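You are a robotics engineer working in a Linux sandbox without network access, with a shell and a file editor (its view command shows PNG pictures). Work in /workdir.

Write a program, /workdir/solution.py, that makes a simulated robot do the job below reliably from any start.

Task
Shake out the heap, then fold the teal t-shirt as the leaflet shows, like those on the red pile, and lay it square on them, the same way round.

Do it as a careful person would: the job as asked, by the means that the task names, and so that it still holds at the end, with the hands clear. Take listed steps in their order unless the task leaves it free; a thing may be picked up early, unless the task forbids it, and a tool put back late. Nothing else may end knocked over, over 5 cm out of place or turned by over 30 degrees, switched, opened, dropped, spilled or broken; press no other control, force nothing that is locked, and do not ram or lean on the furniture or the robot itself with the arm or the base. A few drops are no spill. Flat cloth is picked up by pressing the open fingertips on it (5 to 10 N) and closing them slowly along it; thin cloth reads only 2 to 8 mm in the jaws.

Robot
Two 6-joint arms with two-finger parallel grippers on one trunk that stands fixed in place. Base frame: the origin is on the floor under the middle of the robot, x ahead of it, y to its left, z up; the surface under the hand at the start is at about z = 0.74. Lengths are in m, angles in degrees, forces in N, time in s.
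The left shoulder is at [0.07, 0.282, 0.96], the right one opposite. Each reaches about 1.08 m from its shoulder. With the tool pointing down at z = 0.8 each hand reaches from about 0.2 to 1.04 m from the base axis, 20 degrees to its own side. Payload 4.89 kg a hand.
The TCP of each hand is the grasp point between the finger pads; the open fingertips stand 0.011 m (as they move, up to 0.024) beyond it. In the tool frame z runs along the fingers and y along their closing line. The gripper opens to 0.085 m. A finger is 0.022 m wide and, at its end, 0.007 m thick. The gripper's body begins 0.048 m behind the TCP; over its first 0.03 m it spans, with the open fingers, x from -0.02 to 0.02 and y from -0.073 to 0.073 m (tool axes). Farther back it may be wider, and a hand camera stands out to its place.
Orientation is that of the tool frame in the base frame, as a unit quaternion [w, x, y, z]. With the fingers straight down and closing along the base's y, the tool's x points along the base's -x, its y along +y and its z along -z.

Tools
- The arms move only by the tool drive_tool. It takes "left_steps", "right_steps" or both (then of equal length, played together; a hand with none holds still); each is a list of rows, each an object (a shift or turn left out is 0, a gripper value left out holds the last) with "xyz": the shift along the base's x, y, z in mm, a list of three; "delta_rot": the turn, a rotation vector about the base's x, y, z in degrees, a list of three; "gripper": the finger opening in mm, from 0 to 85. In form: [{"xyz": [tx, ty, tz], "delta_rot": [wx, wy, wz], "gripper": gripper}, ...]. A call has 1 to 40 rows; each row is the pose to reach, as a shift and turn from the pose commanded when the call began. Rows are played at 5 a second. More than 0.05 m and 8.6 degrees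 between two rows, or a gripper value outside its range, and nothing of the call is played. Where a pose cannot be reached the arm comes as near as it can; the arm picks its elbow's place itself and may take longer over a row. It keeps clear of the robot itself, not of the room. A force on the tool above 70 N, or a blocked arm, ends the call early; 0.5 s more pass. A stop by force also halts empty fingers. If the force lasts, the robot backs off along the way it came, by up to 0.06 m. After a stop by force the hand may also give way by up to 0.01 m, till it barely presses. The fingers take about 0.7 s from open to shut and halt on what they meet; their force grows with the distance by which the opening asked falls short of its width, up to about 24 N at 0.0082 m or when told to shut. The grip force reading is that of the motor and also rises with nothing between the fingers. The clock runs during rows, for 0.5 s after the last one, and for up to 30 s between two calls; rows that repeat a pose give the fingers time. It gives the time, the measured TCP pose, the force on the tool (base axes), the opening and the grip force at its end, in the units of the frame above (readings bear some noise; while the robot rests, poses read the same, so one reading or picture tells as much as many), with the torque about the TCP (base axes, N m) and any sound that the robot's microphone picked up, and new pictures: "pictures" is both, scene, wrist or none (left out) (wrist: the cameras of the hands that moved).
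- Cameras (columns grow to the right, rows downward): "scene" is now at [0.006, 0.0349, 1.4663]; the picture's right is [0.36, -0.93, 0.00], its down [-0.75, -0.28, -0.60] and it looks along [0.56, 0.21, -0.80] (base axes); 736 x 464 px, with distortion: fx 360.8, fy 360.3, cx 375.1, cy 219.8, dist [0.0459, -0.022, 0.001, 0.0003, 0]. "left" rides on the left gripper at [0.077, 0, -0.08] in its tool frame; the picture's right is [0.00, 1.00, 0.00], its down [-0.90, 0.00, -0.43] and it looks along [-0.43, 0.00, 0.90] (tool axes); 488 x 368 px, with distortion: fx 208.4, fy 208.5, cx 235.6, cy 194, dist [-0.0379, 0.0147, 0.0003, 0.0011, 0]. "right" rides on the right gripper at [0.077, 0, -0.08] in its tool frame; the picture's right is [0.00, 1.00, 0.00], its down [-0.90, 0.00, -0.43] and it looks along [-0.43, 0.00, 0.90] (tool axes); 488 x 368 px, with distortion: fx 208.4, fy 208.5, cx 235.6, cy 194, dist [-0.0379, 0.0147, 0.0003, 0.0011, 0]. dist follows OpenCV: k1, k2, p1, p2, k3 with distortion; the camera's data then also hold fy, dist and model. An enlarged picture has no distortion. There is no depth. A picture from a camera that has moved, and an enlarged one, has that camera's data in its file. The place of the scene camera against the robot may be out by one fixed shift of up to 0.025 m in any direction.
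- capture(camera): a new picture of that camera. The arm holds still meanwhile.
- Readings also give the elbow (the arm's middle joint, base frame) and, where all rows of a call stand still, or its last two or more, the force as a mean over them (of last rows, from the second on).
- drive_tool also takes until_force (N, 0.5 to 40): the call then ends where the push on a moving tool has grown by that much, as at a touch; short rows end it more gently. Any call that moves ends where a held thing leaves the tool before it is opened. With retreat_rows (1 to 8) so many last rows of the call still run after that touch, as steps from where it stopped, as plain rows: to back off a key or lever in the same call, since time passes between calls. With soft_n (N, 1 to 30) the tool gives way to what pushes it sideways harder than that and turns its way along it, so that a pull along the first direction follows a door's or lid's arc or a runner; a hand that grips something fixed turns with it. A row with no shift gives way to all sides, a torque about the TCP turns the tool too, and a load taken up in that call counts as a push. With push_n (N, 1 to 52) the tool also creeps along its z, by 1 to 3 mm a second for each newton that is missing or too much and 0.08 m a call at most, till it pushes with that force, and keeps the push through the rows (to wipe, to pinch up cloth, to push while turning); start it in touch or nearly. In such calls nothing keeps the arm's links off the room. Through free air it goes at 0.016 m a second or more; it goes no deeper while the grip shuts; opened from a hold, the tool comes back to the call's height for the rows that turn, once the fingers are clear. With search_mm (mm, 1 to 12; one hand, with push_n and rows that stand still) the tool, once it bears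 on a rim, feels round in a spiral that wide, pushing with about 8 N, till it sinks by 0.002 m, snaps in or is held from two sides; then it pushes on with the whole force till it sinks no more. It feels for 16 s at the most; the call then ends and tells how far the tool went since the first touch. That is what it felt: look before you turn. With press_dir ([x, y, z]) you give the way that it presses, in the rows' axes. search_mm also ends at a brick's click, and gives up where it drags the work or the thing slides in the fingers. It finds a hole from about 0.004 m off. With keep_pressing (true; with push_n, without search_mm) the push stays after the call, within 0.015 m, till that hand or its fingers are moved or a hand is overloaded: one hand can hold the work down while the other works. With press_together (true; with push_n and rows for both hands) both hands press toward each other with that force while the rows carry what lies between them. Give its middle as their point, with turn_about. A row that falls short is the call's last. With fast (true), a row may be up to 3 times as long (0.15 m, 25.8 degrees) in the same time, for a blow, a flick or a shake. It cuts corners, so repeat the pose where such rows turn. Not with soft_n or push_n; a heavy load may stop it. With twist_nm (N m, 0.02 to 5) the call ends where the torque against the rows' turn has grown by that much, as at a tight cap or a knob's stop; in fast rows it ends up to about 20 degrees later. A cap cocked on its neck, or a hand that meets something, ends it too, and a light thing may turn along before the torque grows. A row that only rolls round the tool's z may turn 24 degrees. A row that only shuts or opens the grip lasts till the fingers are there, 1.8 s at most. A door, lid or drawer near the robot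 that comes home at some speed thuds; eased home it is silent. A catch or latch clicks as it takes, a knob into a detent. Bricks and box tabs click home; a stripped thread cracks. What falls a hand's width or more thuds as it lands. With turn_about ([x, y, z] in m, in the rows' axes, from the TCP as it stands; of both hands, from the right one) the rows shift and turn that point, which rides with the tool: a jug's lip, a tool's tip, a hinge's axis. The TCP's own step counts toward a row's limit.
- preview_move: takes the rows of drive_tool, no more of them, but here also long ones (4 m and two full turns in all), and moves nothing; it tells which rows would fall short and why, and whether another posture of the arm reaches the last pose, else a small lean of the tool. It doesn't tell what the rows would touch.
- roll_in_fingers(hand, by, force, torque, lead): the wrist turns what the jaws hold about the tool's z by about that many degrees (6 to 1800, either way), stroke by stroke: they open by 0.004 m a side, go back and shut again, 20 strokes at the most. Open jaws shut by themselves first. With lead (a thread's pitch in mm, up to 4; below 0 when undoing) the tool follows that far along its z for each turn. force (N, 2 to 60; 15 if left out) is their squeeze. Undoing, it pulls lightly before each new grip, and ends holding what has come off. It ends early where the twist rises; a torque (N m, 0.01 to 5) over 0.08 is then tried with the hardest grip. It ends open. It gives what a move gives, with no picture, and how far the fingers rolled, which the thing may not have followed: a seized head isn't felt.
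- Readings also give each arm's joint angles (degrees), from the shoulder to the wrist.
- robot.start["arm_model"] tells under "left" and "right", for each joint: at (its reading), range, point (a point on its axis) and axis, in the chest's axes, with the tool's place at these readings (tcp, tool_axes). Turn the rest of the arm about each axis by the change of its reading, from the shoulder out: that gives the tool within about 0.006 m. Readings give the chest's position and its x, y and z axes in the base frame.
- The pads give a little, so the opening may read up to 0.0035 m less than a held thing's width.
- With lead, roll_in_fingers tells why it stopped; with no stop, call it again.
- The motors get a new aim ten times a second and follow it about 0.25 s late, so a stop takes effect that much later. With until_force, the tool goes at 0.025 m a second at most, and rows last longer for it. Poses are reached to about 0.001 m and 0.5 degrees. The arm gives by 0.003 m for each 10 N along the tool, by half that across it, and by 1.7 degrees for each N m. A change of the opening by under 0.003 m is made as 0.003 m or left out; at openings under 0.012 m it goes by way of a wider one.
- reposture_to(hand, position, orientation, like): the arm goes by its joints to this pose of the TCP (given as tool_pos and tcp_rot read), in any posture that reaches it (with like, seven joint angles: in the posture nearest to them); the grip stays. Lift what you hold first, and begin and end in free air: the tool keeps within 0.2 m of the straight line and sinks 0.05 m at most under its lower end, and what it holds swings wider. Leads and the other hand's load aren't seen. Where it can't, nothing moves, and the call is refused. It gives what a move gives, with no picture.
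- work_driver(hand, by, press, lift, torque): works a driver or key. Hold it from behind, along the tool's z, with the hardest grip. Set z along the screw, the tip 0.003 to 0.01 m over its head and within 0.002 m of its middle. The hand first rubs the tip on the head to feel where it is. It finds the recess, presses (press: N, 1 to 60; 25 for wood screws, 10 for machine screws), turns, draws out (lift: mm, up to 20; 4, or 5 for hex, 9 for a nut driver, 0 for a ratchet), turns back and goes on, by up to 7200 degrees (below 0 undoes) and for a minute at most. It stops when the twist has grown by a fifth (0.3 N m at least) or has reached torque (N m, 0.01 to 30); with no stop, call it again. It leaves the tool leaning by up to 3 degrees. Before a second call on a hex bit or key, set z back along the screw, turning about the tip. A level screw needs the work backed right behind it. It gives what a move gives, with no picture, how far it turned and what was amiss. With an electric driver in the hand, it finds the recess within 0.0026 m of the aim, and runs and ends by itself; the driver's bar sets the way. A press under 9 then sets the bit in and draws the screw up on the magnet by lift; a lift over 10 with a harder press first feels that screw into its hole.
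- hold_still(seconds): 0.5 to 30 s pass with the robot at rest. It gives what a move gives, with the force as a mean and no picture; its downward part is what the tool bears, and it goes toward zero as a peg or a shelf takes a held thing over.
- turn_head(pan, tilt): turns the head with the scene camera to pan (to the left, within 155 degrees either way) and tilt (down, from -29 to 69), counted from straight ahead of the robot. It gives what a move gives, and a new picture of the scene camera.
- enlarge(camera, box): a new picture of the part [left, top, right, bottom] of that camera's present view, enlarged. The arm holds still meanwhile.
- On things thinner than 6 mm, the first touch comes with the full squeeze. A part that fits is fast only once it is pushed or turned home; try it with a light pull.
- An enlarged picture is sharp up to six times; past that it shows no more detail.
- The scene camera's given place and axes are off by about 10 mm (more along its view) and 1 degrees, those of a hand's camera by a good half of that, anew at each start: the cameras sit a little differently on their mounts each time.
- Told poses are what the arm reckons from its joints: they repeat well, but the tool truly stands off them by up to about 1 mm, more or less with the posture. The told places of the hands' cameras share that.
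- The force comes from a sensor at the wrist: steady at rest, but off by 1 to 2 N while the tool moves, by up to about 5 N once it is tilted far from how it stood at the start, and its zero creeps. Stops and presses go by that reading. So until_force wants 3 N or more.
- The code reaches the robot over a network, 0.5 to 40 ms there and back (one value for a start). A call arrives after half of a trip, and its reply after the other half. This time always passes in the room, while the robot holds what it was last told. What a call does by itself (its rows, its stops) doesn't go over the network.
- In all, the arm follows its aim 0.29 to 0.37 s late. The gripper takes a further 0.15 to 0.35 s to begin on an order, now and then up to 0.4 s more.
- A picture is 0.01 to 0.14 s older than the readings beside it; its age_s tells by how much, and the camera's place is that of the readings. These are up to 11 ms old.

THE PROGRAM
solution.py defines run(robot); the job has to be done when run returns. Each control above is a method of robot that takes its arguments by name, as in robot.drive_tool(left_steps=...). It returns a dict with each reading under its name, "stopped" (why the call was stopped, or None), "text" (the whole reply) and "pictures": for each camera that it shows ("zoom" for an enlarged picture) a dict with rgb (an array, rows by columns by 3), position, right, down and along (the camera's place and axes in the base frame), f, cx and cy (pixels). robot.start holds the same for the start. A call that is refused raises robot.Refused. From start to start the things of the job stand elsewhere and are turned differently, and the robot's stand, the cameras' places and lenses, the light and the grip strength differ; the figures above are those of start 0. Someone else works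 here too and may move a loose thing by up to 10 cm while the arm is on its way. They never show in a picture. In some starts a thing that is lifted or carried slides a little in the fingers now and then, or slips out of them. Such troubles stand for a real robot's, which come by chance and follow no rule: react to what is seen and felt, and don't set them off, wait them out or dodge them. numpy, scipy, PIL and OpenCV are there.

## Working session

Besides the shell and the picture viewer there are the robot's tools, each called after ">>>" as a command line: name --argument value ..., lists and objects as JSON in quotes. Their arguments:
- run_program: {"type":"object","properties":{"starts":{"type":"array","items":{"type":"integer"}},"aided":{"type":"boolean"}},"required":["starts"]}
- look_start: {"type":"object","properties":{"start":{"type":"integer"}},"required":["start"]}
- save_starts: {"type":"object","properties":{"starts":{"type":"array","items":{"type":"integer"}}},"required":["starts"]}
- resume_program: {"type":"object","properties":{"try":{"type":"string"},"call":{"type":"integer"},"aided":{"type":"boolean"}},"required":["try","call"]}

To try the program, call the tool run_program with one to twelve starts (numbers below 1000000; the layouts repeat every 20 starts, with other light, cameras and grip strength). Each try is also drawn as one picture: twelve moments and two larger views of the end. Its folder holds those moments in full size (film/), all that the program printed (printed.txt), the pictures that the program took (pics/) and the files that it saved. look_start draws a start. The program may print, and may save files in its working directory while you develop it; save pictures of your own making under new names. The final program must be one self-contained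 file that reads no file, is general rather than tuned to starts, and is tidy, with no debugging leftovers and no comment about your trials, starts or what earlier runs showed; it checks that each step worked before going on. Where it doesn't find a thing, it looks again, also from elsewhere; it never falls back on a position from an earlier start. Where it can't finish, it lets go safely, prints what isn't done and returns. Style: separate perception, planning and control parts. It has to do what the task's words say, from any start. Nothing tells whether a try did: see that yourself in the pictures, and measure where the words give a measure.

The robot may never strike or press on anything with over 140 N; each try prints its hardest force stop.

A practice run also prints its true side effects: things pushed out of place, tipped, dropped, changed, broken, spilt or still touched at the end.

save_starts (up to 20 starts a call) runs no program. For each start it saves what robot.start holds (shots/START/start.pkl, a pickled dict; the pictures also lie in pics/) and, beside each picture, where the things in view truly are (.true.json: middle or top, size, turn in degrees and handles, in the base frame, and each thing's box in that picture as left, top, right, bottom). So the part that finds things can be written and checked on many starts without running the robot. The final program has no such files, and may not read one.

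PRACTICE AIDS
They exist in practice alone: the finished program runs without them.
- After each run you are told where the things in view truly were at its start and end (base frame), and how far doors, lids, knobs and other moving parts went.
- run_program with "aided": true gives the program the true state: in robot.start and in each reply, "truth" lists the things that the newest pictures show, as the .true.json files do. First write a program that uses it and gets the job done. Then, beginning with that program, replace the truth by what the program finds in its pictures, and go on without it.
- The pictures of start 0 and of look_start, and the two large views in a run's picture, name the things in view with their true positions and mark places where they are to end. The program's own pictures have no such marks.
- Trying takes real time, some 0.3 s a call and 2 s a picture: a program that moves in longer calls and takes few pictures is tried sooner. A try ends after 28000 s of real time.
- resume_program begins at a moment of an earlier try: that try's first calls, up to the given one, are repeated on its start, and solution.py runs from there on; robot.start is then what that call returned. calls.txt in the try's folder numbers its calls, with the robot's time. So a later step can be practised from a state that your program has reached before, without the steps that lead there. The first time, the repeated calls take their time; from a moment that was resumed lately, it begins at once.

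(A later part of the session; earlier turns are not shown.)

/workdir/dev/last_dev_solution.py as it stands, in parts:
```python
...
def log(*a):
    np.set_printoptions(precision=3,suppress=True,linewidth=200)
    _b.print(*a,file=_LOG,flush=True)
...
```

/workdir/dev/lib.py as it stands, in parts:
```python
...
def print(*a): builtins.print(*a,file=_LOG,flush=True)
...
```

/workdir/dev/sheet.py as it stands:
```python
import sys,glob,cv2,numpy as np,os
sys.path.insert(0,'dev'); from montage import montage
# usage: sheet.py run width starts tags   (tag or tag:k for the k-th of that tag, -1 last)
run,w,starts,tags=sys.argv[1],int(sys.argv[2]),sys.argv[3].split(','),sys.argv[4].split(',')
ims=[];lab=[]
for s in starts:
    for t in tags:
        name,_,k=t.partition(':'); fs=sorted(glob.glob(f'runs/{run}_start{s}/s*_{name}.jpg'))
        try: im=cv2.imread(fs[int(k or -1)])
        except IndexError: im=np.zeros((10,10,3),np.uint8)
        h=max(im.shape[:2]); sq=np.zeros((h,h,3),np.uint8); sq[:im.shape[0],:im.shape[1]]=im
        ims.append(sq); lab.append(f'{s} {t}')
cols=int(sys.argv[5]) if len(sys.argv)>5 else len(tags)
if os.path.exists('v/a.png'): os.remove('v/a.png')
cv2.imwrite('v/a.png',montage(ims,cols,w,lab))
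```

View /workdir/v/a.png

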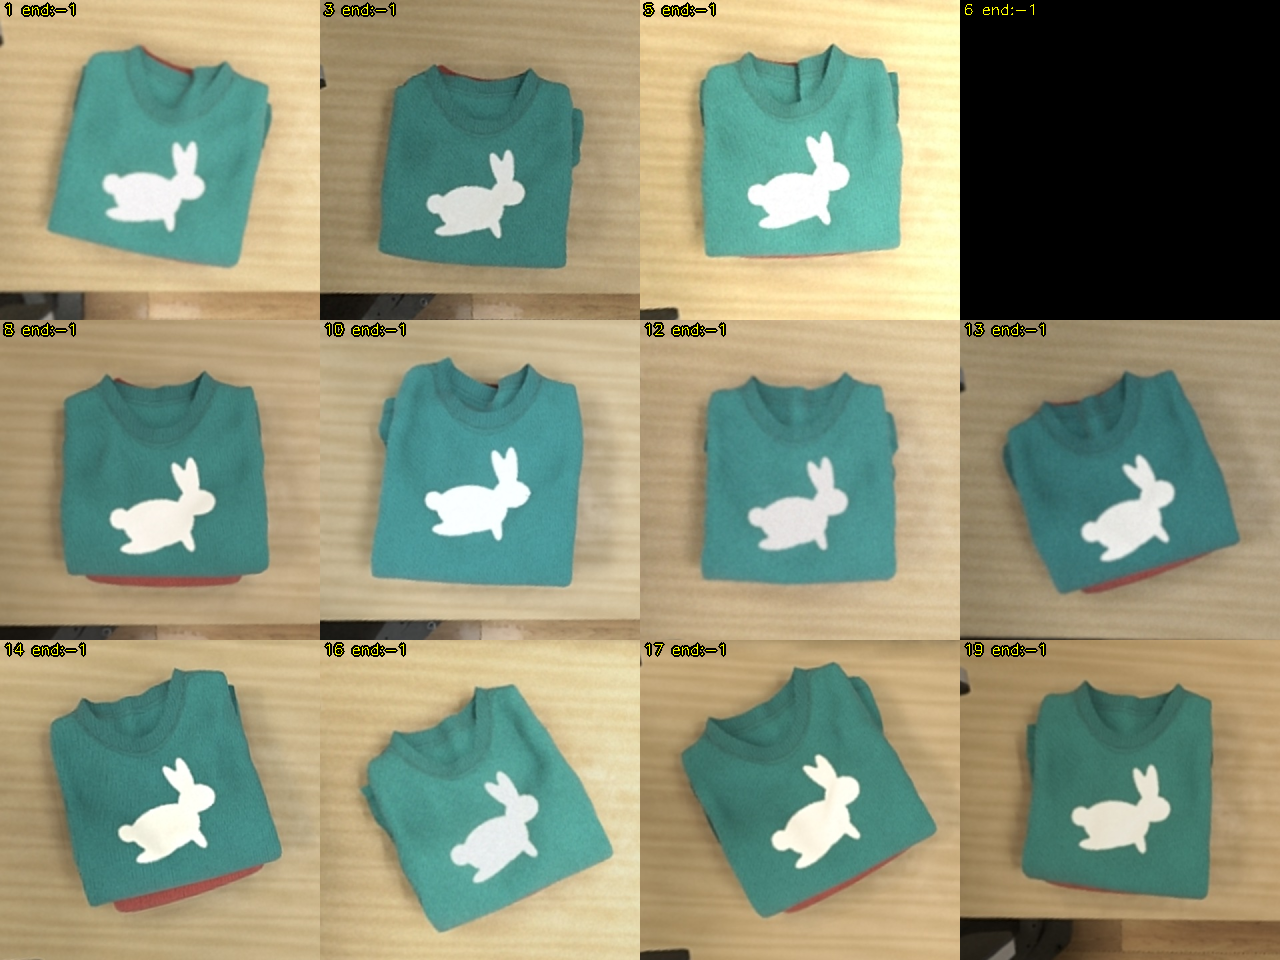

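```bash
cd /workdir && for s in 1 3 5 8 10 12 13 14 16 17 19; do echo == $s; grep -E "ONPILE|POINTS" runs/015_start$s/log.txt | cut -c1-260; done; cat shots/3/pics/*scene*.true.json | head -80
```

```text
== 1
  ONPILE laid box [[-95.0, -94.0], [74.0, -93.0], [78.0, 93.0], [-95.0, 95.0]] neck [ 84. -10.] hem [[80.0, 47.0], [81.0, -45.0]] top 0.824
  ONPILE slipped box [[-96.0, -94.0], [77.0, -93.0], [73.0, 99.0], [-97.0, 96.0]] neck [84. -7.] hem [[77.0, 44.0], [80.0, -40.0]] top 0.824
  POINTS [array([ 0.046, -0.03 ]), array([ 0.046, -0.03 ])] EXT [-101.  102.  -97.   97.]
  POINTS [array([ 0.05, -0.04]), array([ 0.044, -0.042])] EXT [-101.  103.  -98.   97.]
  POINTS [array([ 0.048, -0.042]), array([ 0.044, -0.044])] EXT [-101.  103.  -98.   97.]
  ONPILE endhead box [[-96.0, -94.0], [91.0, -89.0], [84.0, 93.0], [-96.0, 95.0]] neck [89. -3.] hem [[78.0, 48.0], [80.0, -43.0]] top 0.821
== 3
  ONPILE laid box [[-94.0, -96.0], [65.0, -99.0], [79.0, 91.0], [-97.0, 95.0]] neck [92.  7.] hem [[82.0, 37.0], [75.0, -49.0]] top 0.825
  ONPILE slipped box [[-94.0, -96.0], [67.0, -104.0], [81.0, 83.0], [-97.0, 95.0]] neck [92.  4.] hem [[80.0, 29.0], [73.0, -53.0]] top 0.823
  POINTS [array([ 0.048, -0.05 ]), array([ 0.05 , -0.046])] EXT [ -96.  100. -103.   94.]
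  ONPILE endhead box [[-94.0, -96.0], [92.0, -86.0], [80.0, 90.0], [-97.0, 95.0]] neck [92.  4.] hem [[80.0, 29.0], [74.0, -56.0]] top 0.822
== 5
  ONPILE laid box [[-95.0, 95.0], [-99.0, -96.0], [76.0, -94.0], [73.0, 97.0]] neck [ 77. -15.] hem [[79.0, 45.0], [70.0, -40.0]] top 0.824
  ONPILE slipped box [[-95.0, 95.0], [-99.0, -96.0], [78.0, -100.0], [79.0, 88.0]] neck [ 78. -22.] hem [[78.0, 34.0], [71.0, -45.0]] top 0.824
  POINTS [array([ 0.034, -0.038]), array([ 0.04 , -0.034])] EXT [-101.  106. -103.   97.]
  POINTS [array([ 0.04 , -0.046]), array([ 0.044, -0.042])] EXT [-100.  106. -105.   97.]
  ONPILE endhead box [[-95.0, 95.0], [-99.0, -96.0], [78.0, -103.0], [80.0, 96.0]] neck [90. -7.] hem [[79.0, 40.0], [74.0, -47.0]] top 0.821
== 8
  ONPILE laid box [[-91.0, 93.0], [-88.0, -98.0], [80.0, -98.0], [73.0, 95.0]] neck [92.  2.] hem [[75.0, 41.0], [76.0, -48.0]] top 0.828
  ONPILE slipped box [[-92.0, 92.0], [-87.0, -98.0], [82.0, -93.0], [77.0, 99.0]] neck [92.  6.] hem [[75.0, 45.0], [75.0, -35.0]] top 0.828
  POINTS [array([ 0.062, -0.036]), array([ 0.054, -0.04 ])] EXT [ -93.  108. -106.  102.]
  POINTS [array([ 0.058, -0.04 ]), array([ 0.054, -0.046])] EXT [ -93.  108. -106.  101.]
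  POINTS [array([ 0.058, -0.04 ]), array([ 0.054, -0.046])] EXT [ -92.  109. -106.  101.]
  POINTS [array([ 0.058, -0.042]), array([ 0.052, -0.046])] EXT [ -92.  109. -106.  101.]
  ONPILE endhead box [[-91.0, 92.0], [-88.0, -98.0], [94.0, -87.0], [81.0, 97.0]] neck [96.  5.] hem [[75.0, 45.0], [76.0, -42.0]] top 0.825
== 10
  ONPILE laid box [[-95.0, -91.0], [95.0, -82.0], [66.0, 100.0], [-104.0, 99.0]] neck [ 72. -17.] hem [[67.0, 42.0], [70.0, -43.0]] top 0.835
  ONPILE slipped box [[-95.0, -91.0], [97.0, -72.0], [72.0, 102.0], [-104.0, 99.0]] neck [ 70. -15.] hem [[66.0, 42.0], [67.0, -34.0]] top 0.83
  POINTS [array([ 0.036, -0.02 ]), array([ 0.034, -0.026])] EXT [-109.  110.  -98.  107.]
  POINTS [array([ 0.044, -0.034]), array([ 0.038, -0.036])] EXT [-108.  114.  -97.  107.]
  POINTS [array([ 0.046, -0.032]), array([ 0.04, -0.04])] EXT [-108.  115.  -97.  108.]
  POINTS [array([ 0.046, -0.034]), array([ 0.04 , -0.038])] EXT [-109.  115.  -98.  107.]
  ONPILE endhead box [[-96.0, -91.0], [100.0, -83.0], [100.0, 82.0], [-105.0, 99.0]] neck [92. -5.] hem [[66.0, 44.0], [68.0, -38.0]] top 0.818
== 12
  ONPILE laid box [[-97.0, 94.0], [-96.0, -97.0], [79.0, -86.0], [66.0, 96.0]] neck [ 85. -10.] hem [[72.0, 35.0], [81.0, -45.0]] top 0.828
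  ONPILE slipped box [[-97.0, 94.0], [-97.0, -97.0], [73.0, -94.0], [72.0, 91.0]] neck [ 84. -14.] hem [[69.0, 27.0], [79.0, -42.0]] top 0.828
  POINTS [array([ 0.028, -0.046]), array([ 0.032, -0.04 ])] EXT [-103.  105.  -99.   95.]
  POINTS [array([ 0.036, -0.048]), array([ 0.042, -0.042])] EXT [-102.  107.  -99.   96.]
  POINTS [array([ 0.042, -0.05 ]), array([ 0.044, -0.046])] EXT [-102.  108.  -98.   96.]
  ONPILE endhead box [[-98.0, 93.0], [-97.0, -97.0], [95.0, -85.0], [89.0, 90.0]] neck [98. -4.] hem [[69.0, 30.0], [80.0, -45.0]] top 0.824
== 13
  ONPILE laid box [[-87.0, 95.0], [-96.0, -95.0], [74.0, -98.0], [77.0, 96.0]] neck [70. -3.] hem [[81.0, 48.0], [68.0, -37.0]] top 0.831
  ONPILE slipped box [[-88.0, 95.0], [-96.0, -95.0], [77.0, -82.0], [78.0, 103.0]] neck [70.  3.] hem [[80.0, 49.0], [67.0, -25.0]] top 0.83
  POINTS [array([ 0.028, -0.02 ]), array([ 0.032, -0.016])] EXT [-96.  96. -97. 100.]
  POINTS [array([ 0.032, -0.028]), array([ 0.034, -0.028])] EXT [-95.  96. -99. 101.]
  POINTS [array([ 0.038, -0.038]), array([ 0.04 , -0.034])] EXT [-96.  98. -98. 102.]
  POINTS [array([ 0.042, -0.046]), array([ 0.042, -0.042])] EXT [-96. 100. -99. 102.]
  ONPILE endhead box [[-87.0, 95.0], [-98.0, -95.0], [92.0, -88.0], [77.0, 108.0]] neck [95.  1.] hem [[80.0, 56.0], [70.0, -34.0]] top 0.827
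== 14
  ONPILE laid box [[-83.0, 95.0], [-94.0, -95.0], [83.0, -89.0], [77.0, 99.0]] neck [92. -4.] hem [[78.0, 39.0], [85.0, -41.0]] top 0.833
  ONPILE slipped box [[-81.0, 95.0], [-95.0, -95.0], [82.0, -102.0], [99.0, 66.0]] neck [97. -0.] hem [[79.0, 22.0], [87.0, -47.0]] top 0.828
  POINTS [array([ 0.038, -0.052]), array([ 0.036, -0.056])] EXT [ -94.  116. -103.  101.]
  POINTS [array([ 0.042, -0.054]), array([ 0.04 , -0.054])] EXT [ -94.  116. -102.  101.]
  POINTS [array([ 0.042, -0.054]), array([ 0.042, -0.056])] EXT [ -94.  117. -102.  101.]
  POINTS [array([ 0.044, -0.052]), array([ 0.042, -0.054])] EXT [ -94.  117. -103.  101.]
  ONPILE endhead box [[-81.0, 95.0], [-94.0, -94.0], [96.0, -95.0], [102.0, 82.0]] neck [105.  -5.] hem [[80.0, 25.0], [89.0, -48.0]] top 0.825
== 16
  ONPILE laid box [[-94.0, 94.0], [-101.0, -96.0], [73.0, -95.0], [70.0, 90.0]] neck [93. -9.] hem [[72.0, 45.0], [77.0, -46.0]] top 0.828
  ONPILE slipped box [[-95.0, 95.0], [-101.0, -96.0], [94.0, -70.0], [71.0, 99.0]] neck [92. -4.] hem [[73.0, 48.0], [72.0, -30.0]] top 0.828
  POINTS [array([ 0.044, -0.052]), array([ 0.048, -0.046])] EXT [-101.  107. -100.  101.]
  ONPILE endhead box [[-95.0, 95.0], [-100.0, -95.0], [95.0, -82.0], [92.0, 83.0]] neck [97. -3.] hem [[74.0, 50.0], [73.0, -32.0]] top 0.826
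== 17
  ONPILE laid box [[-91.0, 94.0], [-96.0, -96.0], [74.0, -105.0], [74.0, 98.0]] neck [ 92. -10.] hem [[72.0, 43.0], [85.0, -54.0]] top 0.827
  ONPILE slipped box [[-91.0, 94.0], [-97.0, -96.0], [76.0, -109.0], [78.0, 92.0]] neck [ 91. -11.] hem [[75.0, 37.0], [84.0, -54.0]] top 0.828
  POINTS [array([ 0.048, -0.048]), array([ 0.036, -0.062])] EXT [-100.  110. -109.   99.]
  POINTS [array([ 0.05 , -0.048]), array([ 0.038, -0.062])] EXT [-100.  110. -109.   99.]
  POINTS [array([ 0.05 , -0.048]), array([ 0.036, -0.06 ])] EXT [ -99.  111. -109.   99.]
  POINTS [array([ 0.05, -0.05]), array([ 0.036, -0.06 ])] EXT [ -99.  110. -108.  100.]
  ONPILE endhead box [[-91.0, 94.0], [-96.0, -96.0], [75.0, -110.0], [90.0, 90.0]] neck [99. -6.] hem [[76.0, 42.0], [84.0, -57.0]] top 0.824
== 19
  ONPILE laid box [[-102.0, -98.0], [76.0, -85.0], [91.0, 75.0], [-96.0, 93.0]] neck [89. -0.] hem [[68.0, 35.0], [74.0, -58.0]] top 0.83
  ONPILE slipped box [[-102.0, -98.0], [100.0, -68.0], [66.0, 102.0], [-97.0, 92.0]] neck [91. -1.] hem [[69.0, 37.0], [74.0, -47.0]] top 0.827
  POINTS [array([ 0.036, -0.042]), array([ 0.036, -0.042])] EXT [-97. 108. -94.  96.]
  POINTS [array([ 0.042, -0.05 ]), array([ 0.044, -0.052])] EXT [-97. 112. -95.  97.]
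  ONPILE endhead box [[-102.0, -98.0], [103.0, -84.0], [94.0, 91.0], [-97.0, 92.0]] neck [105.  -5.] hem [[69.0, 38.0], [76.0, -49.0]] top 0.824
{"time_s": 0.0, "things": [{"name": "teal t-shirt", "centre": [0.46, 0.047, 0.742], "corners": [[0.227, 0.212, 0.742], [0.23, -0.121, 0.742], [0.577, -0.205, 0.743], [0.573, 0.3, 0.743]], "top_z": 0.748, "own_corners": [[0.23, -0.121, 0.742], [0.227, 0.212, 0.742], [0.573, 0.3, 0.743], [0.577, -0.205, 0.743]], "lies_open": 1.0, "neck": [0.663, 0.048, 0.742], "box": [233, 142, 421, 300]}, {"name": "t-shirt leaflet", "centre": [0.771, -0.389, 0.873], "size": [0.42, 0.193, 0.265], "yaw": -95.0, "tilt": 0, "foot_top_z": [0.74, 1.005], "box": [397, 14, 570, 135]}, {"name": "folded red t-shirt", "centre": [0.354, -0.37, 0.771], "size": [0.189, 0.229, 0.021], "yaw": -94.0, "tilt": 0, "foot_top_z": [0.761, 0.782], "box": [459, 186, 548, 265]}, {"name": "folded red t-shirt", "centre": [0.364, -0.371, 0.75], "size": [0.189, 0.229, 0.021], "yaw": -96.0, "tilt": 0, "foot_top_z": [0.738, 0.762], "box": [455, 189, 538, 267]}]}
```

```bash
cd /workdir && cut -c1-250 runs/015_start6/log.txt | grep -vE "enlarge|capture" | sed -n 30,110p
```

```text
  fit [-1] misfit 0.0051 tucked [] [ 0.224 -0.079] -0.8
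> fold_side
  #32 drive t=36.7 r=294 l[0.541, 0.139, 0.844] F[0.1, -0.4, -0.3] o30.2 g0.0 r[0.243, 0.066, 0.844] F[0.2, -0.6, -0.1] o29.9 g0.1
  #33 drive t=38.1 r=299 l[0.541, 0.139, 0.769] F[0.2, -0.4, -0.3] o30.2 g0.1 r[0.242, 0.066, 0.768] F[0.0, -0.4, -0.8] o29.9 g0.1
  #34 drive t=44.2 r=424 l[0.542, 0.139, 0.767] F[-1.6, 0.4, 7.2] o4.3 g11.8 r[0.242, 0.066, 0.766] F[-1.2, -1.7, 7.6] o3.6 g10.9
  #35 drive t=47.3 r=579 l[0.532, -0.095, 0.778] F[-0.3, 1.9, -0.2] o3.6 g10.0 r[0.241, -0.014, 0.781] F[-0.6, -0.3, 0.4] o3.2 g10.6
  #36 drive t=48.5 r=611 l[0.532, -0.095, 0.778] F[-0.1, 1.9, -0.1] o21.6 g0.1 r[0.241, -0.014, 0.781] F[-0.6, -0.2, 0.3] o22.3 g0.0
  #37 drive t=50.2 r=630 l[0.531, -0.14, 0.838] F[-0.4, 1.1, -0.9] o21.6 g0.0 r[0.24, -0.06, 0.841] F[-0.8, -0.2, 0.4] o22.3 g0.0
  #38 drive t=53.5 r=654 l[0.518, -0.155, 0.834] F[-0.1, 0.3, -0.7] o0.0 g27.0
> step
> look 0.003
  #39 drive t=55.4 r=657 l[0.55, 0.289, 1.224] F[0.2, -0.5, -0.5] o0.0 g27.7 r[0.551, -0.29, 1.223] F[-0.7, -0.5, -0.4] o22.3 g0.1
  area 0.081 [ 0.442 -0.07 ] print 0.000
  fit [-1, 1] misfit 0.0058 tucked [] [ 0.219 -0.069] -0.6
> fold_hem
  #42 drive t=57.6 r=663 l[0.247, 0.002, 0.844] F[0.6, -0.3, -0.5] o33.8 g0.0 r[0.245, -0.139, 0.845] F[-0.2, -0.7, -0.6] o34.6 g0.1
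  #43 drive t=58.9 r=673 l[0.247, 0.002, 0.771] F[0.1, -0.3, -0.2] o33.8 g0.0 r[0.245, -0.138, 0.771] F[-0.5, 0.3, -0.2] o34.6 g0.6
  #44 drive t=65.0 r=784 l[0.247, 0.001, 0.768] F[-0.2, 0.6, 7.0] o2.2 g33.7 r[0.245, -0.138, 0.768] F[1.8, -0.9, 6.5] o6.8 g3.0
  #45 drive t=68.5 r=859 l[0.567, -0.001, 0.787] F[-0.1, -0.2, -0.6] o2.2 g33.8 r[0.566, -0.142, 0.788] F[-0.2, -0.8, -0.1] o2.9 g32.0
  #46 drive t=70.2 r=892 l[0.567, -0.001, 0.787] F[0.3, 0.1, -0.3] o22.0 g0.1 r[0.566, -0.142, 0.788] F[0.1, -1.3, -0.3] o21.6 g0.1
  #47 drive t=71.9 r=919 l[0.612, -0.002, 0.847] F[-0.5, -0.5, -0.7] o22.0 g0.0 r[0.61, -0.143, 0.847] F[-0.2, -0.3, -0.4] o22.0 g0.0
  #48 drive t=75.4 r=952 l[0.642, -0.002, 0.834] F[-0.1, -0.2, -0.8] o0.0 g26.0 r[0.641, -0.142, 0.834] F[-0.5, 0.0, -0.9] o0.0 g27.1
> step
> look 0.02
  #49 drive t=77.5 r=956 l[0.549, 0.289, 1.224] F[0.4, -0.5, -0.2] o0.0 g26.2 r[0.55, -0.29, 1.224] F[0.3, -0.2, -0.2] o0.0 g27.8
  area 0.041 [ 0.527 -0.074] print 0.000
> as_packet
   Box(frame=Frame(origin=array([ 0.526, -0.073]), angle=np.float64(1.9364521184825207)), length=np.float64(0.2329243880387361), width=np.float64(0.18499383139502112)) beyond 0.004 crease 0.002 True
> swing_round
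  #52 drive t=79.6 r=962 r[0.526, -0.072, 0.846] F[-0.3, -0.6, -0.5] o85.3 g0.1
  #53 drive t=80.9 r=971 r[0.526, -0.073, 0.766] F[-0.5, -1.2, 1.9] o85.3 g0.4
  #54 drive t=86.8 r=1111 r[0.555, 0.03, 0.761] F[-1.0, -1.0, 3.4] o85.3 g0.6
  #55 drive t=87.9 r=1131 r[0.554, 0.03, 0.839] F[0.0, -0.2, -0.3] o85.3 g0.1
> step
> look 0.02
  #56 drive t=90.2 r=1137 r[0.551, -0.29, 1.225] F[0.5, 0.5, -0.9] o85.3 g0.0
  area 0.044 [0.536 0.026] print 0.000
> as_packet
   Box(frame=Frame(origin=array([0.538, 0.029]), angle=np.float64(177.45)), length=np.float64(0.24710977258502276), width=np.float64(0.18662450446216924)) beyond 0.006 crease 0.042 False
  fit [1, -1] misfit 0.1019 tucked [] [0.763 0.014] 176.2
  fit [] misfit 0.1234 tucked [1, -1] [0.329 0.039] -2.8
> find_two_ends
  #59 drive t=92.1 r=1142 l[0.544, 0.029, 0.924] F[0.1, 0.0, -0.5] o50.0 g0.0
  #60 drive t=93.4 r=1143 l[0.544, 0.028, 0.834] F[0.1, 0.3, 0.2] o50.0 g0.0
  #61 drive t=96.9 r=1176 l[0.544, 0.028, 0.771] F[0.1, -0.2, 1.6] o50.4 g0.5 >> stopped in row 2 (left hand): the force on the tool changed by as much as was asked; the commanded pose now lies on the row's line, as far along as the tool got
  #62 drive t=100.6 r=1289 l[0.544, 0.028, 0.772] F[-0.2, -0.3, 4.4] o4.3 g33.7
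  #63 drive t=103.3 r=1348 l[0.448, -0.127, 1.348] F[0.2, 0.4, -1.1] o4.0 g34.2
  #64 drive t=105.2 r=1381 l[0.448, -0.127, 1.348] F[0.1, 0.2, -0.6] o4.0 g33.9
  #65 drive t=109.0 r=1434 l[0.449, 0.378, 0.794] F[0.1, -0.6, -0.3] o4.0 g33.8
  #66 drive t=111.2 r=1463 l[0.45, 0.378, 0.794] F[0.1, -0.3, -0.2] o44.6 g0.0
  #67 drive t=112.2 r=1474 l[0.45, 0.378, 0.894] F[-0.3, -0.1, -0.9] o44.6 g0.1
> look
  #68 drive t=113.7 r=1476 l[0.55, 0.29, 1.224] F[-0.1, 0.2, -0.9] o44.6 g0.0
  area 0.046 [0.473 0.251] print 0.000
  #71 drive t=115.7 r=1480 l[0.454, 0.111, 0.845] F[0.1, 0.1, -0.7] o35.6 g0.1
  #72 drive t=117.0 r=1487 l[0.453, 0.112, 0.773] F[0.2, -0.1, 0.2] o35.6 g0.4
  #73 drive t=120.5 r=1541 l[0.454, 0.112, 0.769] F[1.1, 0.4, 7.0] o5.8 g24.7
  #74 drive t=123.2 r=1582 l[0.447, -0.128, 1.347] F[0.2, 0.6, -0.8] o5.0 g23.4
  #75 drive t=125.1 r=1598 l[0.447, -0.127, 1.347] F[0.3, -0.3, -0.6] o5.0 g24.0
  #76 drive t=128.8 r=1637 l[0.45, 0.377, 0.795] F[0.0, -0.6, -0.3] o5.0 g23.8
> look
  area 0.066 [0.468 0.207] print 0.000
  #79 drive t=130.9 r=1661 r[0.482, 0.038, 0.843] F[0.2, 0.1, -1.2] o36.7 g0.0
  #80 drive t=132.2 r=1672 r[0.483, 0.039, 0.775] F[-1.1, 0.0, 0.1] o36.7 g0.1
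  #81 drive t=135.7 r=1710 r[0.483, 0.039, 0.768] F[-1.7, -0.4, 9.6] o4.3 g33.8
> lay_by_corners
> hang 0.554 0.34 0.53 0
  #82 drive t=136.8 r=1724 l[0.45, 0.378, 0.874] F[0.3, -0.4, -1.4] o5.0 g23.8 r[0.482, 0.038, 0.844] F[-0.6, 0.0, -0.9] o4.0 g33.8
  #83 drive t=138.9 r=1742 l[0.554, 0.21, 1.174] F[-0.1, 0.2, -1.3] o5.0 g24.1 r[0.555, -0.11, 1.174] F[0.0, 0.0, 0.2] o4.0 g33.9
  #84 drive t=141.4 r=1757 l[0.554, 0.247, 1.174] F[0.1, -1.7, -0.7] o5.0 g24.0 r[0.554, -0.148, 1.174] F[-0.3, 1.5, -0.4] o4.0 g33.3 >> stopped in row 10 (right hand): the force on the tool changed by as much as was asked; the commanded pose now lie
  #85 drive t=142.3 r=1762 l[0.554, 0.24, 1.174] F[-0.2, -0.7, -0.6] o5.0 g23.7 r[0.554, -0.139, 1.174] F[-0.6, 0.2, -1.3] o4.0 g33.7
  #86 drive t=144.2 r=1777 l[0.554, 0.24, 1.174] F[-0.4, -0.7, -1.0] o5.0 g23.1 r[0.555, -0.14, 1.174] F[-1.0, 0.6, -0.4] o4.0 g33.9
  span 0.37875202432321026
  #88 drive t=147.8 r=1802 l[0.35, 0.239, 0.786] F[0.4, -0.3, 0.1] o5.0 g23.8 r[0.35, -0.139, 0.786] F[0.1, 0.2, -0.1] o4.0 g34.0
  #89 drive t=149.2 r=1812 l[0.35, 0.239, 0.786] F[0.1, 0.3, -0.5] o45.4 g0.0 r[0.35, -0.139, 0.786] F[0.1, -0.4, -0.2] o44.6 g0.1
  #90 drive t=150.5 r=1821 l[0.35, 0.239, 0.886] F[0.6, 0.0, -0.6] o45.4 g0.2 r[0.35, -0.139, 0.886] F[0.5, -0.6, -0.9] o44.6 g0.1
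> step
> look 0.003
  #91 drive t=152.2 r=1823 l[0.55, 0.29, 1.224] F[-0.2, -0.2, -0.9] o45.4 g0.0 r[0.55, -0.291, 1.224] F[-0.2, 0.4, -0.1] o44.6 g0.1
  area 0.052 [0.43  0.049] print 0.000
  fit [] misfit 0.1706 tucked [1, -1] [0.61  0.111] -169.2
```

```bash
cd /workdir && cat > dev/t8.py <<'E'
import sys,re,ast,numpy as np
np.set_printoptions(precision=0,suppress=True,linewidth=200)
run=sys.argv[1]
for s in sys.argv[2].split(','):
    L=open(f'runs/{run}_start{s}/log.txt').read().split('\n'); last=None; print('==',s)
    for l in L:
        m=re.search(r'TRUE (\[\[.*?\]\]) (\[.*?\]) top (\S+) open (\S+) box (.*)',l)
        if m: last=(np.array(ast.literal_eval(m[1])),np.array(ast.literal_eval(m[2])),float(m[3]),float(m[4]),np.array(ast.literal_eval(m[5])))
        if (l.startswith('> as_packet') or 'ONPILE' in l) and last:
            own,neck,top,_,box=last
            d=np.linalg.norm(box[:,:2]-neck[:2],axis=1); k=np.argsort(-d)[:2]; a,b=box[k]; o=(a+b)/2
            t=(b-a)[:2]/np.linalg.norm((b-a)[:2]); n=np.array([-t[1],t[0]]); n*=np.sign(n@(neck-o)[:2])
            f=lambda p:((p-o)[...,:2]@n*1000)
            z0=0.74 if top<0.8 else 0.782
            print('  ',l[:16].strip().ljust(16),'hem',f(own[:2]),'z',(own[:2,2]-z0)*1000,'tips',f(own[2:]),'neck %.0f z %.0f'%(f(neck),(neck[2]-z0)*1000),'front box',f(box[np.argsort(d)[:2]]),'z',(box[np.argsort(d)[:2],2]-z0)*1000,'back z',(box[k,2]-z0)*1000,'top %.0f'%((top-z0)*1000))
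E
python dev/t8.py 015 1,3,8,10,13,19; python dev/sheet.py 015 320 1,8,10,13 packet:0,twist,held,laid,slipped,endhead 6
```

```text
== 1
   > as_packet      hem [187. 193.] z [7. 7.] tips [119. 124.] neck 215 z 2 front box [204. 212.] z [7. 5.] back z [14. 19.] top 33
   > as_packet      hem [186. 193.] z [6. 7.] tips [122. 124.] neck 215 z 2 front box [203. 213.] z [8. 6.] back z [13. 19.] top 32
   > as_packet      hem [186. 193.] z [6. 7.] tips [122. 124.] neck 215 z 2 front box [203. 213.] z [8. 6.] back z [13. 19.] top 32
   ONPILE laid bo   hem [175. 176.] z [15. 14.] tips [102. 100.] neck 179 z 5 front box [169. 174.] z [35. 22.] back z [23. 13.] top 42
   ONPILE slipped   hem [173. 176.] z [9. 8.] tips [104. 100.] neck 180 z 1 front box [173. 170.] z [ 9. 10.] back z [23. 13.] top 42
   ONPILE endhead   hem [175. 175.] z [9. 9.] tips [103. 100.] neck 185 z 1 front box [186. 180.] z [18.  8.] back z [23. 12.] top 39
== 3
   > as_packet      hem [191. 182.] z [4. 9.] tips [116. 121.] neck 212 z 2 front box [209. 201.] z [6. 6.] back z [14. 14.] top 37
   > as_packet      hem [192. 184.] z [4. 9.] tips [118. 124.] neck 214 z 2 front box [211. 201.] z [10.  6.] back z [18. 15.] top 37
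   > as_packet      hem [192. 184.] z [4. 9.] tips [118. 124.] neck 214 z 2 front box [211. 201.] z [10.  6.] back z [18. 15.] top 37
   ONPILE laid bo   hem [178. 169.] z [ 9. 15.] tips [99. 93.] neck 188 z 1 front box [176. 158.] z [15. 34.] back z [4. 6.] top 43
   ONPILE slipped   hem [175. 167.] z [10. 10.] tips [97. 93.] neck 188 z 2 front box [177. 161.] z [1. 6.] back z [2. 7.] top 41
   ONPILE endhead   hem [175. 168.] z [9. 9.] tips [98. 94.] neck 188 z 2 front box [177. 186.] z [10. 14.] back z [2. 8.] top 40
== 8
   > as_packet      hem [184. 186.] z [7. 6.] tips [116. 117.] neck 210 z 2 front box [198. 209.] z [6. 5.] back z [23. 24.] top 38
   > as_packet      hem [186. 187.] z [7. 6.] tips [117. 119.] neck 211 z 2 front box [211. 198.] z [7. 6.] back z [20. 24.] top 38
   > as_packet      hem [186. 187.] z [7. 6.] tips [117. 119.] neck 211 z 2 front box [211. 198.] z [7. 6.] back z [20. 24.] top 38
   ONPILE laid bo   hem [165. 165.] z [13. 18.] tips [91. 89.] neck 182 z 9 front box [164. 168.] z [23. 33.] back z [ 2. 14.] top 46
   ONPILE slipped   hem [166. 164.] z [10. 11.] tips [91. 91.] neck 182 z 7 front box [169. 169.] z [7. 9.] back z [ 1. 13.] top 46
   ONPILE endhead   hem [166. 165.] z [10. 10.] tips [92. 92.] neck 186 z 3 front box [182. 172.] z [16. 13.] back z [ 1. 15.] top 43
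== 10
   > as_packet      hem [180. 176.] z [11. 11.] tips [130. 123.] neck 224 z 2 front box [216. 216.] z [9. 6.] back z [13. 20.] top 34
   > as_packet      hem [180. 175.] z [10. 10.] tips [131. 124.] neck 224 z 2 front box [216. 217.] z [10.  7.] back z [14. 22.] top 36
   > as_packet      hem [180. 175.] z [10. 10.] tips [131. 124.] neck 224 z 2 front box [216. 217.] z [10.  7.] back z [14. 22.] top 36
   ONPILE laid bo   hem [169. 167.] z [16. 15.] tips [116. 106.] neck 171 z 6 front box [190. 170.] z [27. 36.] back z [15. 25.] top 53
   ONPILE slipped   hem [168. 164.] z [8. 9.] tips [116. 106.] neck 169 z 1 front box [193. 176.] z [ 3. 13.] back z [14. 24.] top 48
   ONPILE endhead   hem [168. 166.] z [8. 8.] tips [117. 108.] neck 191 z 1 front box [196. 204.] z [7. 9.] back z [14. 24.] top 36
== 13
   > as_packet      hem [191. 183.] z [7. 7.] tips [125. 117.] neck 213 z 2 front box [206. 207.] z [6. 4.] back z [15.  5.] top 35
   > as_packet      hem [190. 180.] z [7. 7.] tips [126. 117.] neck 214 z 2 front box [205. 207.] z [7. 5.] back z [16.  8.] top 37
   > as_packet      hem [190. 180.] z [7. 7.] tips [126. 117.] neck 214 z 2 front box [205. 207.] z [7. 5.] back z [16.  8.] top 37
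   ONPILE laid bo   hem [170. 161.] z [19. 21.] tips [79. 88.] neck 162 z 18 front box [171. 164.] z [28. 34.] back z [13. 14.] top 49
   ONPILE slipped   hem [170. 160.] z [ 9. 13.] tips [79. 88.] neck 162 z 9 front box [173. 166.] z [6. 8.] back z [12. 13.] top 48
   ONPILE endhead   hem [169. 164.] z [9. 9.] tips [80. 93.] neck 187 z 18 front box [189. 163.] z [17. -4.] back z [11. 15.] top 45
== 19
   > as_packet      hem [175. 172.] z [ 9. 15.] tips [122. 122.] neck 217 z 2 front box [210. 213.] z [4. 6.] back z [5. 4.] top 34
   > as_packet      hem [177. 176.] z [ 9. 15.] tips [124. 127.] neck 220 z 2 front box [215. 214.] z [6. 7.] back z [ 4. 24.] top 33
   > as_packet      hem [177. 176.] z [ 9. 15.] tips [124. 127.] neck 220 z 2 front box [215. 214.] z [6. 7.] back z [ 4. 24.] top 33
   ONPILE laid bo   hem [166. 174.] z [16. 16.] tips [109. 119.] neck 188 z 9 front box [187. 177.] z [25. 27.] back z [8. 9.] top 48
   ONPILE slipped   hem [167. 174.] z [10. 13.] tips [109. 118.] neck 190 z 9 front box [201. 162.] z [23. 10.] back z [8. 8.] top 45
   ONPILE endhead   hem [167. 176.] z [ 9. 11.] tips [109. 121.] neck 204 z 7 front box [204. 191.] z [20.  7.] back z [8. 8.] top 42
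```

View /workdir/v/a.png

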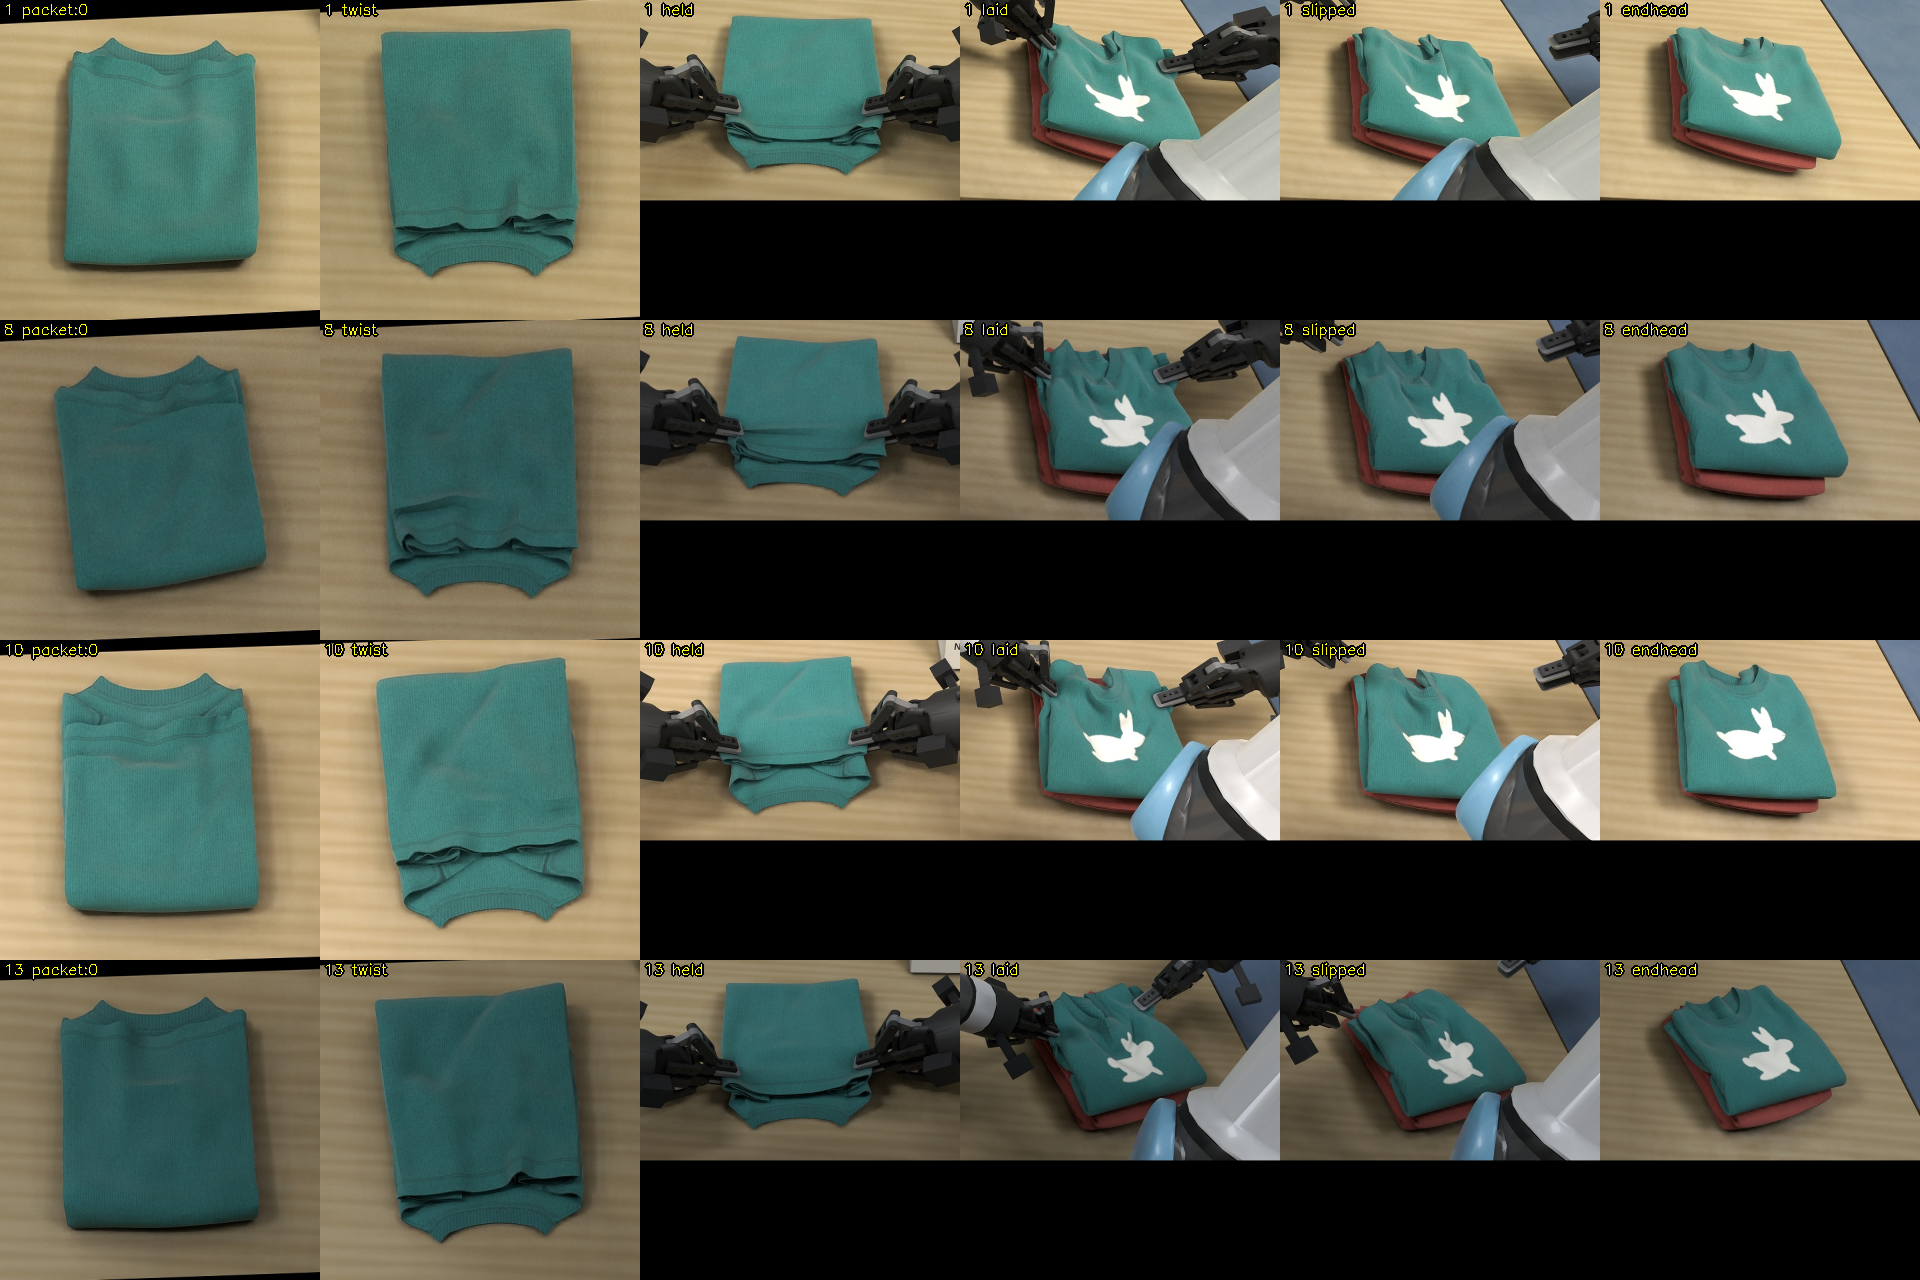

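```bash
cd /workdir && ls runs | tr '\n' ' '; python dev/t8.py 012 3,13,8,5,12,16,14,19 | cut -c1-150 | awk '/==/{print} /as_packet/{p=$0} /laid/{print p; print} /endhead/{print}'; grep -n "LAY_PATH" -A12 src_012/d_plan.py | sed -n 1,60p
```

```text
002_start3 003_start3 004_start0 004_start14 004_start3 004_start5 005_start1 005_start10 005_start12 005_start13 005_start14 005_start16 005_start17 005_start19 005_start3 005_start5 005_start6 005_start8 006_start0 006_start10 006_start11 006_start12 006_start13 006_start16 006_start17 006_start19 006_start2 006_start3 006_start5 006_start7 007_start3 008_start0 008_start10 008_start11 008_start12 008_start13 008_start16 008_start17 008_start2 008_start3 008_start5 008_start6 008_start7 009_start0 009_start10 009_start11 009_start12 009_start13 009_start16 009_start2 009_start3 009_start4 009_start5 009_start7 009_start9 010_start5 011_start10 012_start0 012_start11 012_start12 012_start13 012_start14 012_start16 012_start19 012_start2 012_start3 012_start5 012_start7 012_start8 013_start0 013_start1 013_start11 013_start14 013_start15 013_start18 013_start2 013_start3 013_start4 013_start5 013_start7 013_start9 014_start0 014_start7 015_start1 015_start10 015_start12 015_start13 015_start14 015_start16 015_start17 015_start19 015_start3 015_start5 015_start6 015_start8 == 3
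   > as_packet      hem [190. 188.] z [ 6. 11.] tips [121. 117.] neck 212 z 2 front box [204. 204.] z [8. 6.] back z [22.  8.] top 33
   ONPILE laid bo   hem [181. 179.] z [21. 18.] tips [90. 99.] neck 194 z 17 front box [188. 179.] z [31. 24.] back z [11.  4.] top 44
   ONPILE endhead   hem [178. 178.] z [10. 17.] tips [ 87. 102.] neck 198 z 6 front box [194. 177.] z [3. 5.] back z [20.  8.] top 41
== 13
== 8
== 5
   > as_packet      hem [192. 181.] z [16.  6.] tips [120. 111.] neck 205 z 2 front box [194. 199.] z [ 7. 22.] back z [10.  6.] top 31
   ONPILE laid bo   hem [168. 160.] z [19. 19.] tips [73. 77.] neck 161 z 27 front box [169. 168.] z [31. 27.] back z [17. 14.] top 54
   ONPILE endhead   hem [132. 138.] z [388. 214.] tips [114.  75.] neck 143 z 325 front box [149. 148.] z [378. 217.] back z [357. 288.] top 442
== 12
   > as_packet      hem [193. 195.] z [7. 7.] tips [120. 114.] neck 209 z 2 front box [198. 204.] z [6. 6.] back z [24. 12.] top 36
   ONPILE laid bo   hem [184. 183.] z [17. 15.] tips [101.  88.] neck 176 z 16 front box [178. 185.] z [27. 24.] back z [16. 16.] top 42
   ONPILE endhead   hem [191. 189.] z [10.  8.] tips [106.  95.] neck 197 z 7 front box [190. 187.] z [-5.  6.] back z [ 6. 16.] top 46
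== 16
== 14
   > as_packet      hem [186. 174.] z [ 8. 24.] tips [119. 121.] neck 212 z 2 front box [205. 204.] z [12.  4.] back z [20.  6.] top 37
   ONPILE laid bo   hem [178. 175.] z [16.  7.] tips [98. 89.] neck 174 z 7 front box [193. 180.] z [30. 22.] back z [22. 22.] top 40
   ONPILE endhead   hem [178. 183.] z [9. 3.] tips [99. 92.] neck 202 z 1 front box [196. 180.] z [12. -9.] back z [ 7. 22.] top 37
== 19
   > as_packet      hem [194. 190.] z [7. 7.] tips [119. 119.] neck 216 z 2 front box [212. 205.] z [7. 6.] back z [13. 21.] top 34
   ONPILE laid bo   hem [184. 176.] z [19. 17.] tips [81. 89.] neck 169 z 21 front box [181. 168.] z [31. 28.] back z [6. 4.] top 53
   ONPILE endhead   hem [180. 172.] z [10.  9.] tips [82. 95.] neck 196 z 1 front box [188. 173.] z [9. 8.] back z [18.  3.] top 45
315:LAY_PATH = [(0.015, -0.01, 170, 75), (0.055, -0.035, 170, 78)]  # from the folded end, over the hanging depth
316-RELEASE_OPENING = 13
317-SMOOTHING = [(0.075, 0.03), (0.02, 0.02)]
318-SMOOTHING_HEIGHT = 0.02
319-
320-
321-def turning_place(scene):
322-    """Where the packet has room on both sides, with its collar toward the robot."""
323-    y = max(scene.left_of_things(0.2, 0.16), 0.03)
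324-    return Frame(np.array([max(0.56, scene.table.near + 0.2), y]), 184 + 90 * (y - 0.03))
325-
326-
327-def is_placed(packet, scene):
--
382:        return [*((u - pile.length / 2, PILE_HEIGHT + self.depth + h, *rest) for u, h, *rest in LAY_PATH),
383-                (end - 0.022, PILE_HEIGHT + LAY_HEIGHT + 0.025, 180 - LAY_SKEW, 90 - LAY_SKEW),
384-                (end, PILE_HEIGHT + LAY_HEIGHT, 180 - LAY_SKEW, 90 - LAY_SKEW)]
385-
386-    def carry(self, pile):
387-        u, height, roll, toward = self.lay_steps(pile)[0]
388-        beside = Frame(pile.frame.world([0.03, 0.2]), pile.frame.angle)
389-        first, last = (self.ways(frame, [(u, height + 0.02, roll, toward)]) for frame in (beside, pile.frame))
390-        return {hand: first[hand] + last[hand] for hand in HANDS}
391-
392-    def lay(self, pile):
393-        """Sets the folded end on the pile's and rolls the packet down toward the pile's collar."""
394-        return self.ways(pile.frame, self.lay_steps(pile))
```

```bash
cd /workdir && cut -c1-220 runs/015_start8/log.txt | grep -A22 "> scoop_up"; ls runs/015_start8 runs/015_start8/film
```

```text
> scoop_up
  #62 drive t=100.5 r=1268 l[0.487, 0.137, 0.836] F[-2.4, -1.9, 2.0] o42.4 g0.0 r[0.494, -0.08, 0.836] F[-3.8, 1.4, 4.3] o42.4 g0.1
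  #63 drive t=101.5 r=1276 l[0.486, 0.137, 0.78] F[-2.3, -1.7, 2.0] o42.4 g0.1 r[0.495, -0.08, 0.78] F[-4.3, 1.6, 4.1] o42.4 g0.0
  #64 drive t=102.7 r=1288 l[0.487, 0.138, 0.776] F[-2.0, -2.1, 2.2] o42.0 g0.0 r[0.495, -0.079, 0.776] F[-3.5, 1.9, 5.2] o42.4 g0.1 >> stopped in row 1 (left hand): the force on the tool changed by as much as was asked;
  #65 drive t=104.2 r=1312 l[0.493, 0.117, 0.776] F[-2.3, -1.4, 1.7] o42.4 g0.2 r[0.499, -0.059, 0.776] F[-3.8, 1.1, 4.0] o42.4 g0.1
  #66 drive t=106.2 r=1354 l[0.493, 0.118, 0.776] F[-2.2, -1.5, 1.7] o5.6 g40.0 r[0.499, -0.059, 0.776] F[-4.1, 1.0, 3.8] o5.6 g39.8
  #67 drive t=109.0 r=1409 l[0.493, 0.13, 0.776] F[-2.4, -4.1, 1.7] o5.6 g40.1 r[0.5, -0.071, 0.776] F[-4.6, 3.7, 4.1] o5.6 g40.2 >> stopped in row 9 (right hand): the force on the tool changed by as much as was asked; t
  #68 drive t=109.9 r=1422 l[0.494, 0.127, 0.776] F[-2.3, -2.2, 1.3] o5.6 g39.5 r[0.5, -0.068, 0.776] F[-3.8, 2.3, 3.9] o5.6 g40.5
   (Frame(origin=array([0.655, 0.035]), angle=np.float64(1.9499999999999886)), Hold(half=np.float64(0.07902668125216289), depth=np.float64(0.15307453776388324)))
  #69 enlarge TRUE [[0.47, 0.07, 0.747], [0.471, -0.02, 0.746], [0.527, 0.08, 0.749], [0.535, -0.018, 0.746]] [0.446, 0.034, 0.742] top 0.781 open 0.28 box [[0.436, 0.091, 0.742], [0.467, -0.068, 0.773], [0.659, -0.059, 
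  #70 drive t=113.0 r=1491 l[0.576, 0.129, 1.01] F[-2.9, -4.0, 1.2] o5.6 g39.9 r[0.583, -0.065, 1.009] F[-4.0, 3.3, 3.1] o5.6 g39.8
  #71 drive t=117.2 r=1580 l[0.297, -0.27, 0.965] F[-3.1, -6.1, 1.9] o5.6 g39.9 r[0.296, -0.466, 0.964] F[-3.5, 6.0, 3.4] o5.2 g39.9
  #72 drive t=119.9 r=1624 l[0.409, -0.271, 0.815] F[-2.9, -5.7, 2.3] o5.6 g39.9 r[0.408, -0.467, 0.816] F[-3.8, 4.9, 3.8] o5.2 g40.7
> slip_out
  #73 enlarge TRUE [[0.437, -0.328, 0.795], [0.438, -0.417, 0.8], [0.363, -0.326, 0.801], [0.362, -0.414, 0.795]] [0.454, -0.367, 0.791] top 0.828 open 0.23 box [[0.272, -0.275, 0.796], [0.273, -0.466, 0.784], [0.441, -0
  ONPILE laid box [[-91.0, 93.0], [-88.0, -98.0], [80.0, -98.0], [73.0, 95.0]] neck [92.  2.] hem [[75.0, 41.0], [76.0, -48.0]] top 0.828
  #74 drive t=121.4 r=1645 l[0.41, -0.27, 0.815] F[-2.6, -2.0, 1.8] o22.4 g0.1 r[0.408, -0.468, 0.816] F[-3.7, 1.8, 3.8] o22.4 g0.1
  #75 drive t=124.2 r=1658 l[0.422, -0.211, 0.875] F[-3.1, -2.3, 1.7] o22.4 g0.1 r[0.418, -0.527, 0.877] F[-3.5, 1.0, 3.2] o22.4 g0.1
  #76 enlarge TRUE [[0.438, -0.324, 0.792], [0.437, -0.404, 0.793], [0.363, -0.324, 0.801], [0.364, -0.411, 0.795]] [0.454, -0.363, 0.789] top 0.828 open 0.24 box [[0.271, -0.276, 0.795], [0.274, -0.466, 0.783], [0.443, 
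  ONPILE slipped box [[-92.0, 92.0], [-87.0, -98.0], [82.0, -93.0], [77.0, 99.0]] neck [92.  6.] hem [[75.0, 45.0], [75.0, -35.0]] top 0.828
  #77 drive t=125.6 r=1662 l[0.441, -0.301, 0.858] F[-1.8, -2.0, 1.4] o0.0 g32.5 r[0.44, -0.437, 0.858] F[-3.9, 1.4, 3.8] o0.0 g28.4
  #78 drive t=130.7 r=1700 l[0.388, -0.293, 0.858] F[-3.2, -2.3, 1.8] o0.0 g31.6 r[0.387, -0.444, 0.858] F[-3.9, 1.4, 3.8] o0.0 g28.6
  #79 drive t=133.1 r=1704 l[0.549, 0.289, 1.224] F[0.2, 0.3, -0.3] o0.0 g32.1 r[0.549, -0.29, 1.224] F[0.1, 0.0, 0.2] o0.0 g28.6
runs/015_start8:
calls.txt
film
film.png
log.txt
pics
printed.txt
s01_heap.jpg
s02_side.jpg
s03_side.jpg
s04_packet.jpg
s05_twist.jpg
s06_pile.jpg
s07_twist.jpg
s08_held.jpg
s09_laid.jpg
s10_slipped.jpg
s11_end.jpg
s12_end.jpg
s13_end.jpg
s14_end.jpg
s15_endhead.jpg
solution.py

runs/015_start8/film:
00_0s.png
01_13s.png
02_24s.png
03_37s.png
04_59s.png
05_72s.png
06_87s.png
07_97s.png
08_117s.png
09_142s.png
10_170s.png
11_194s.png
```

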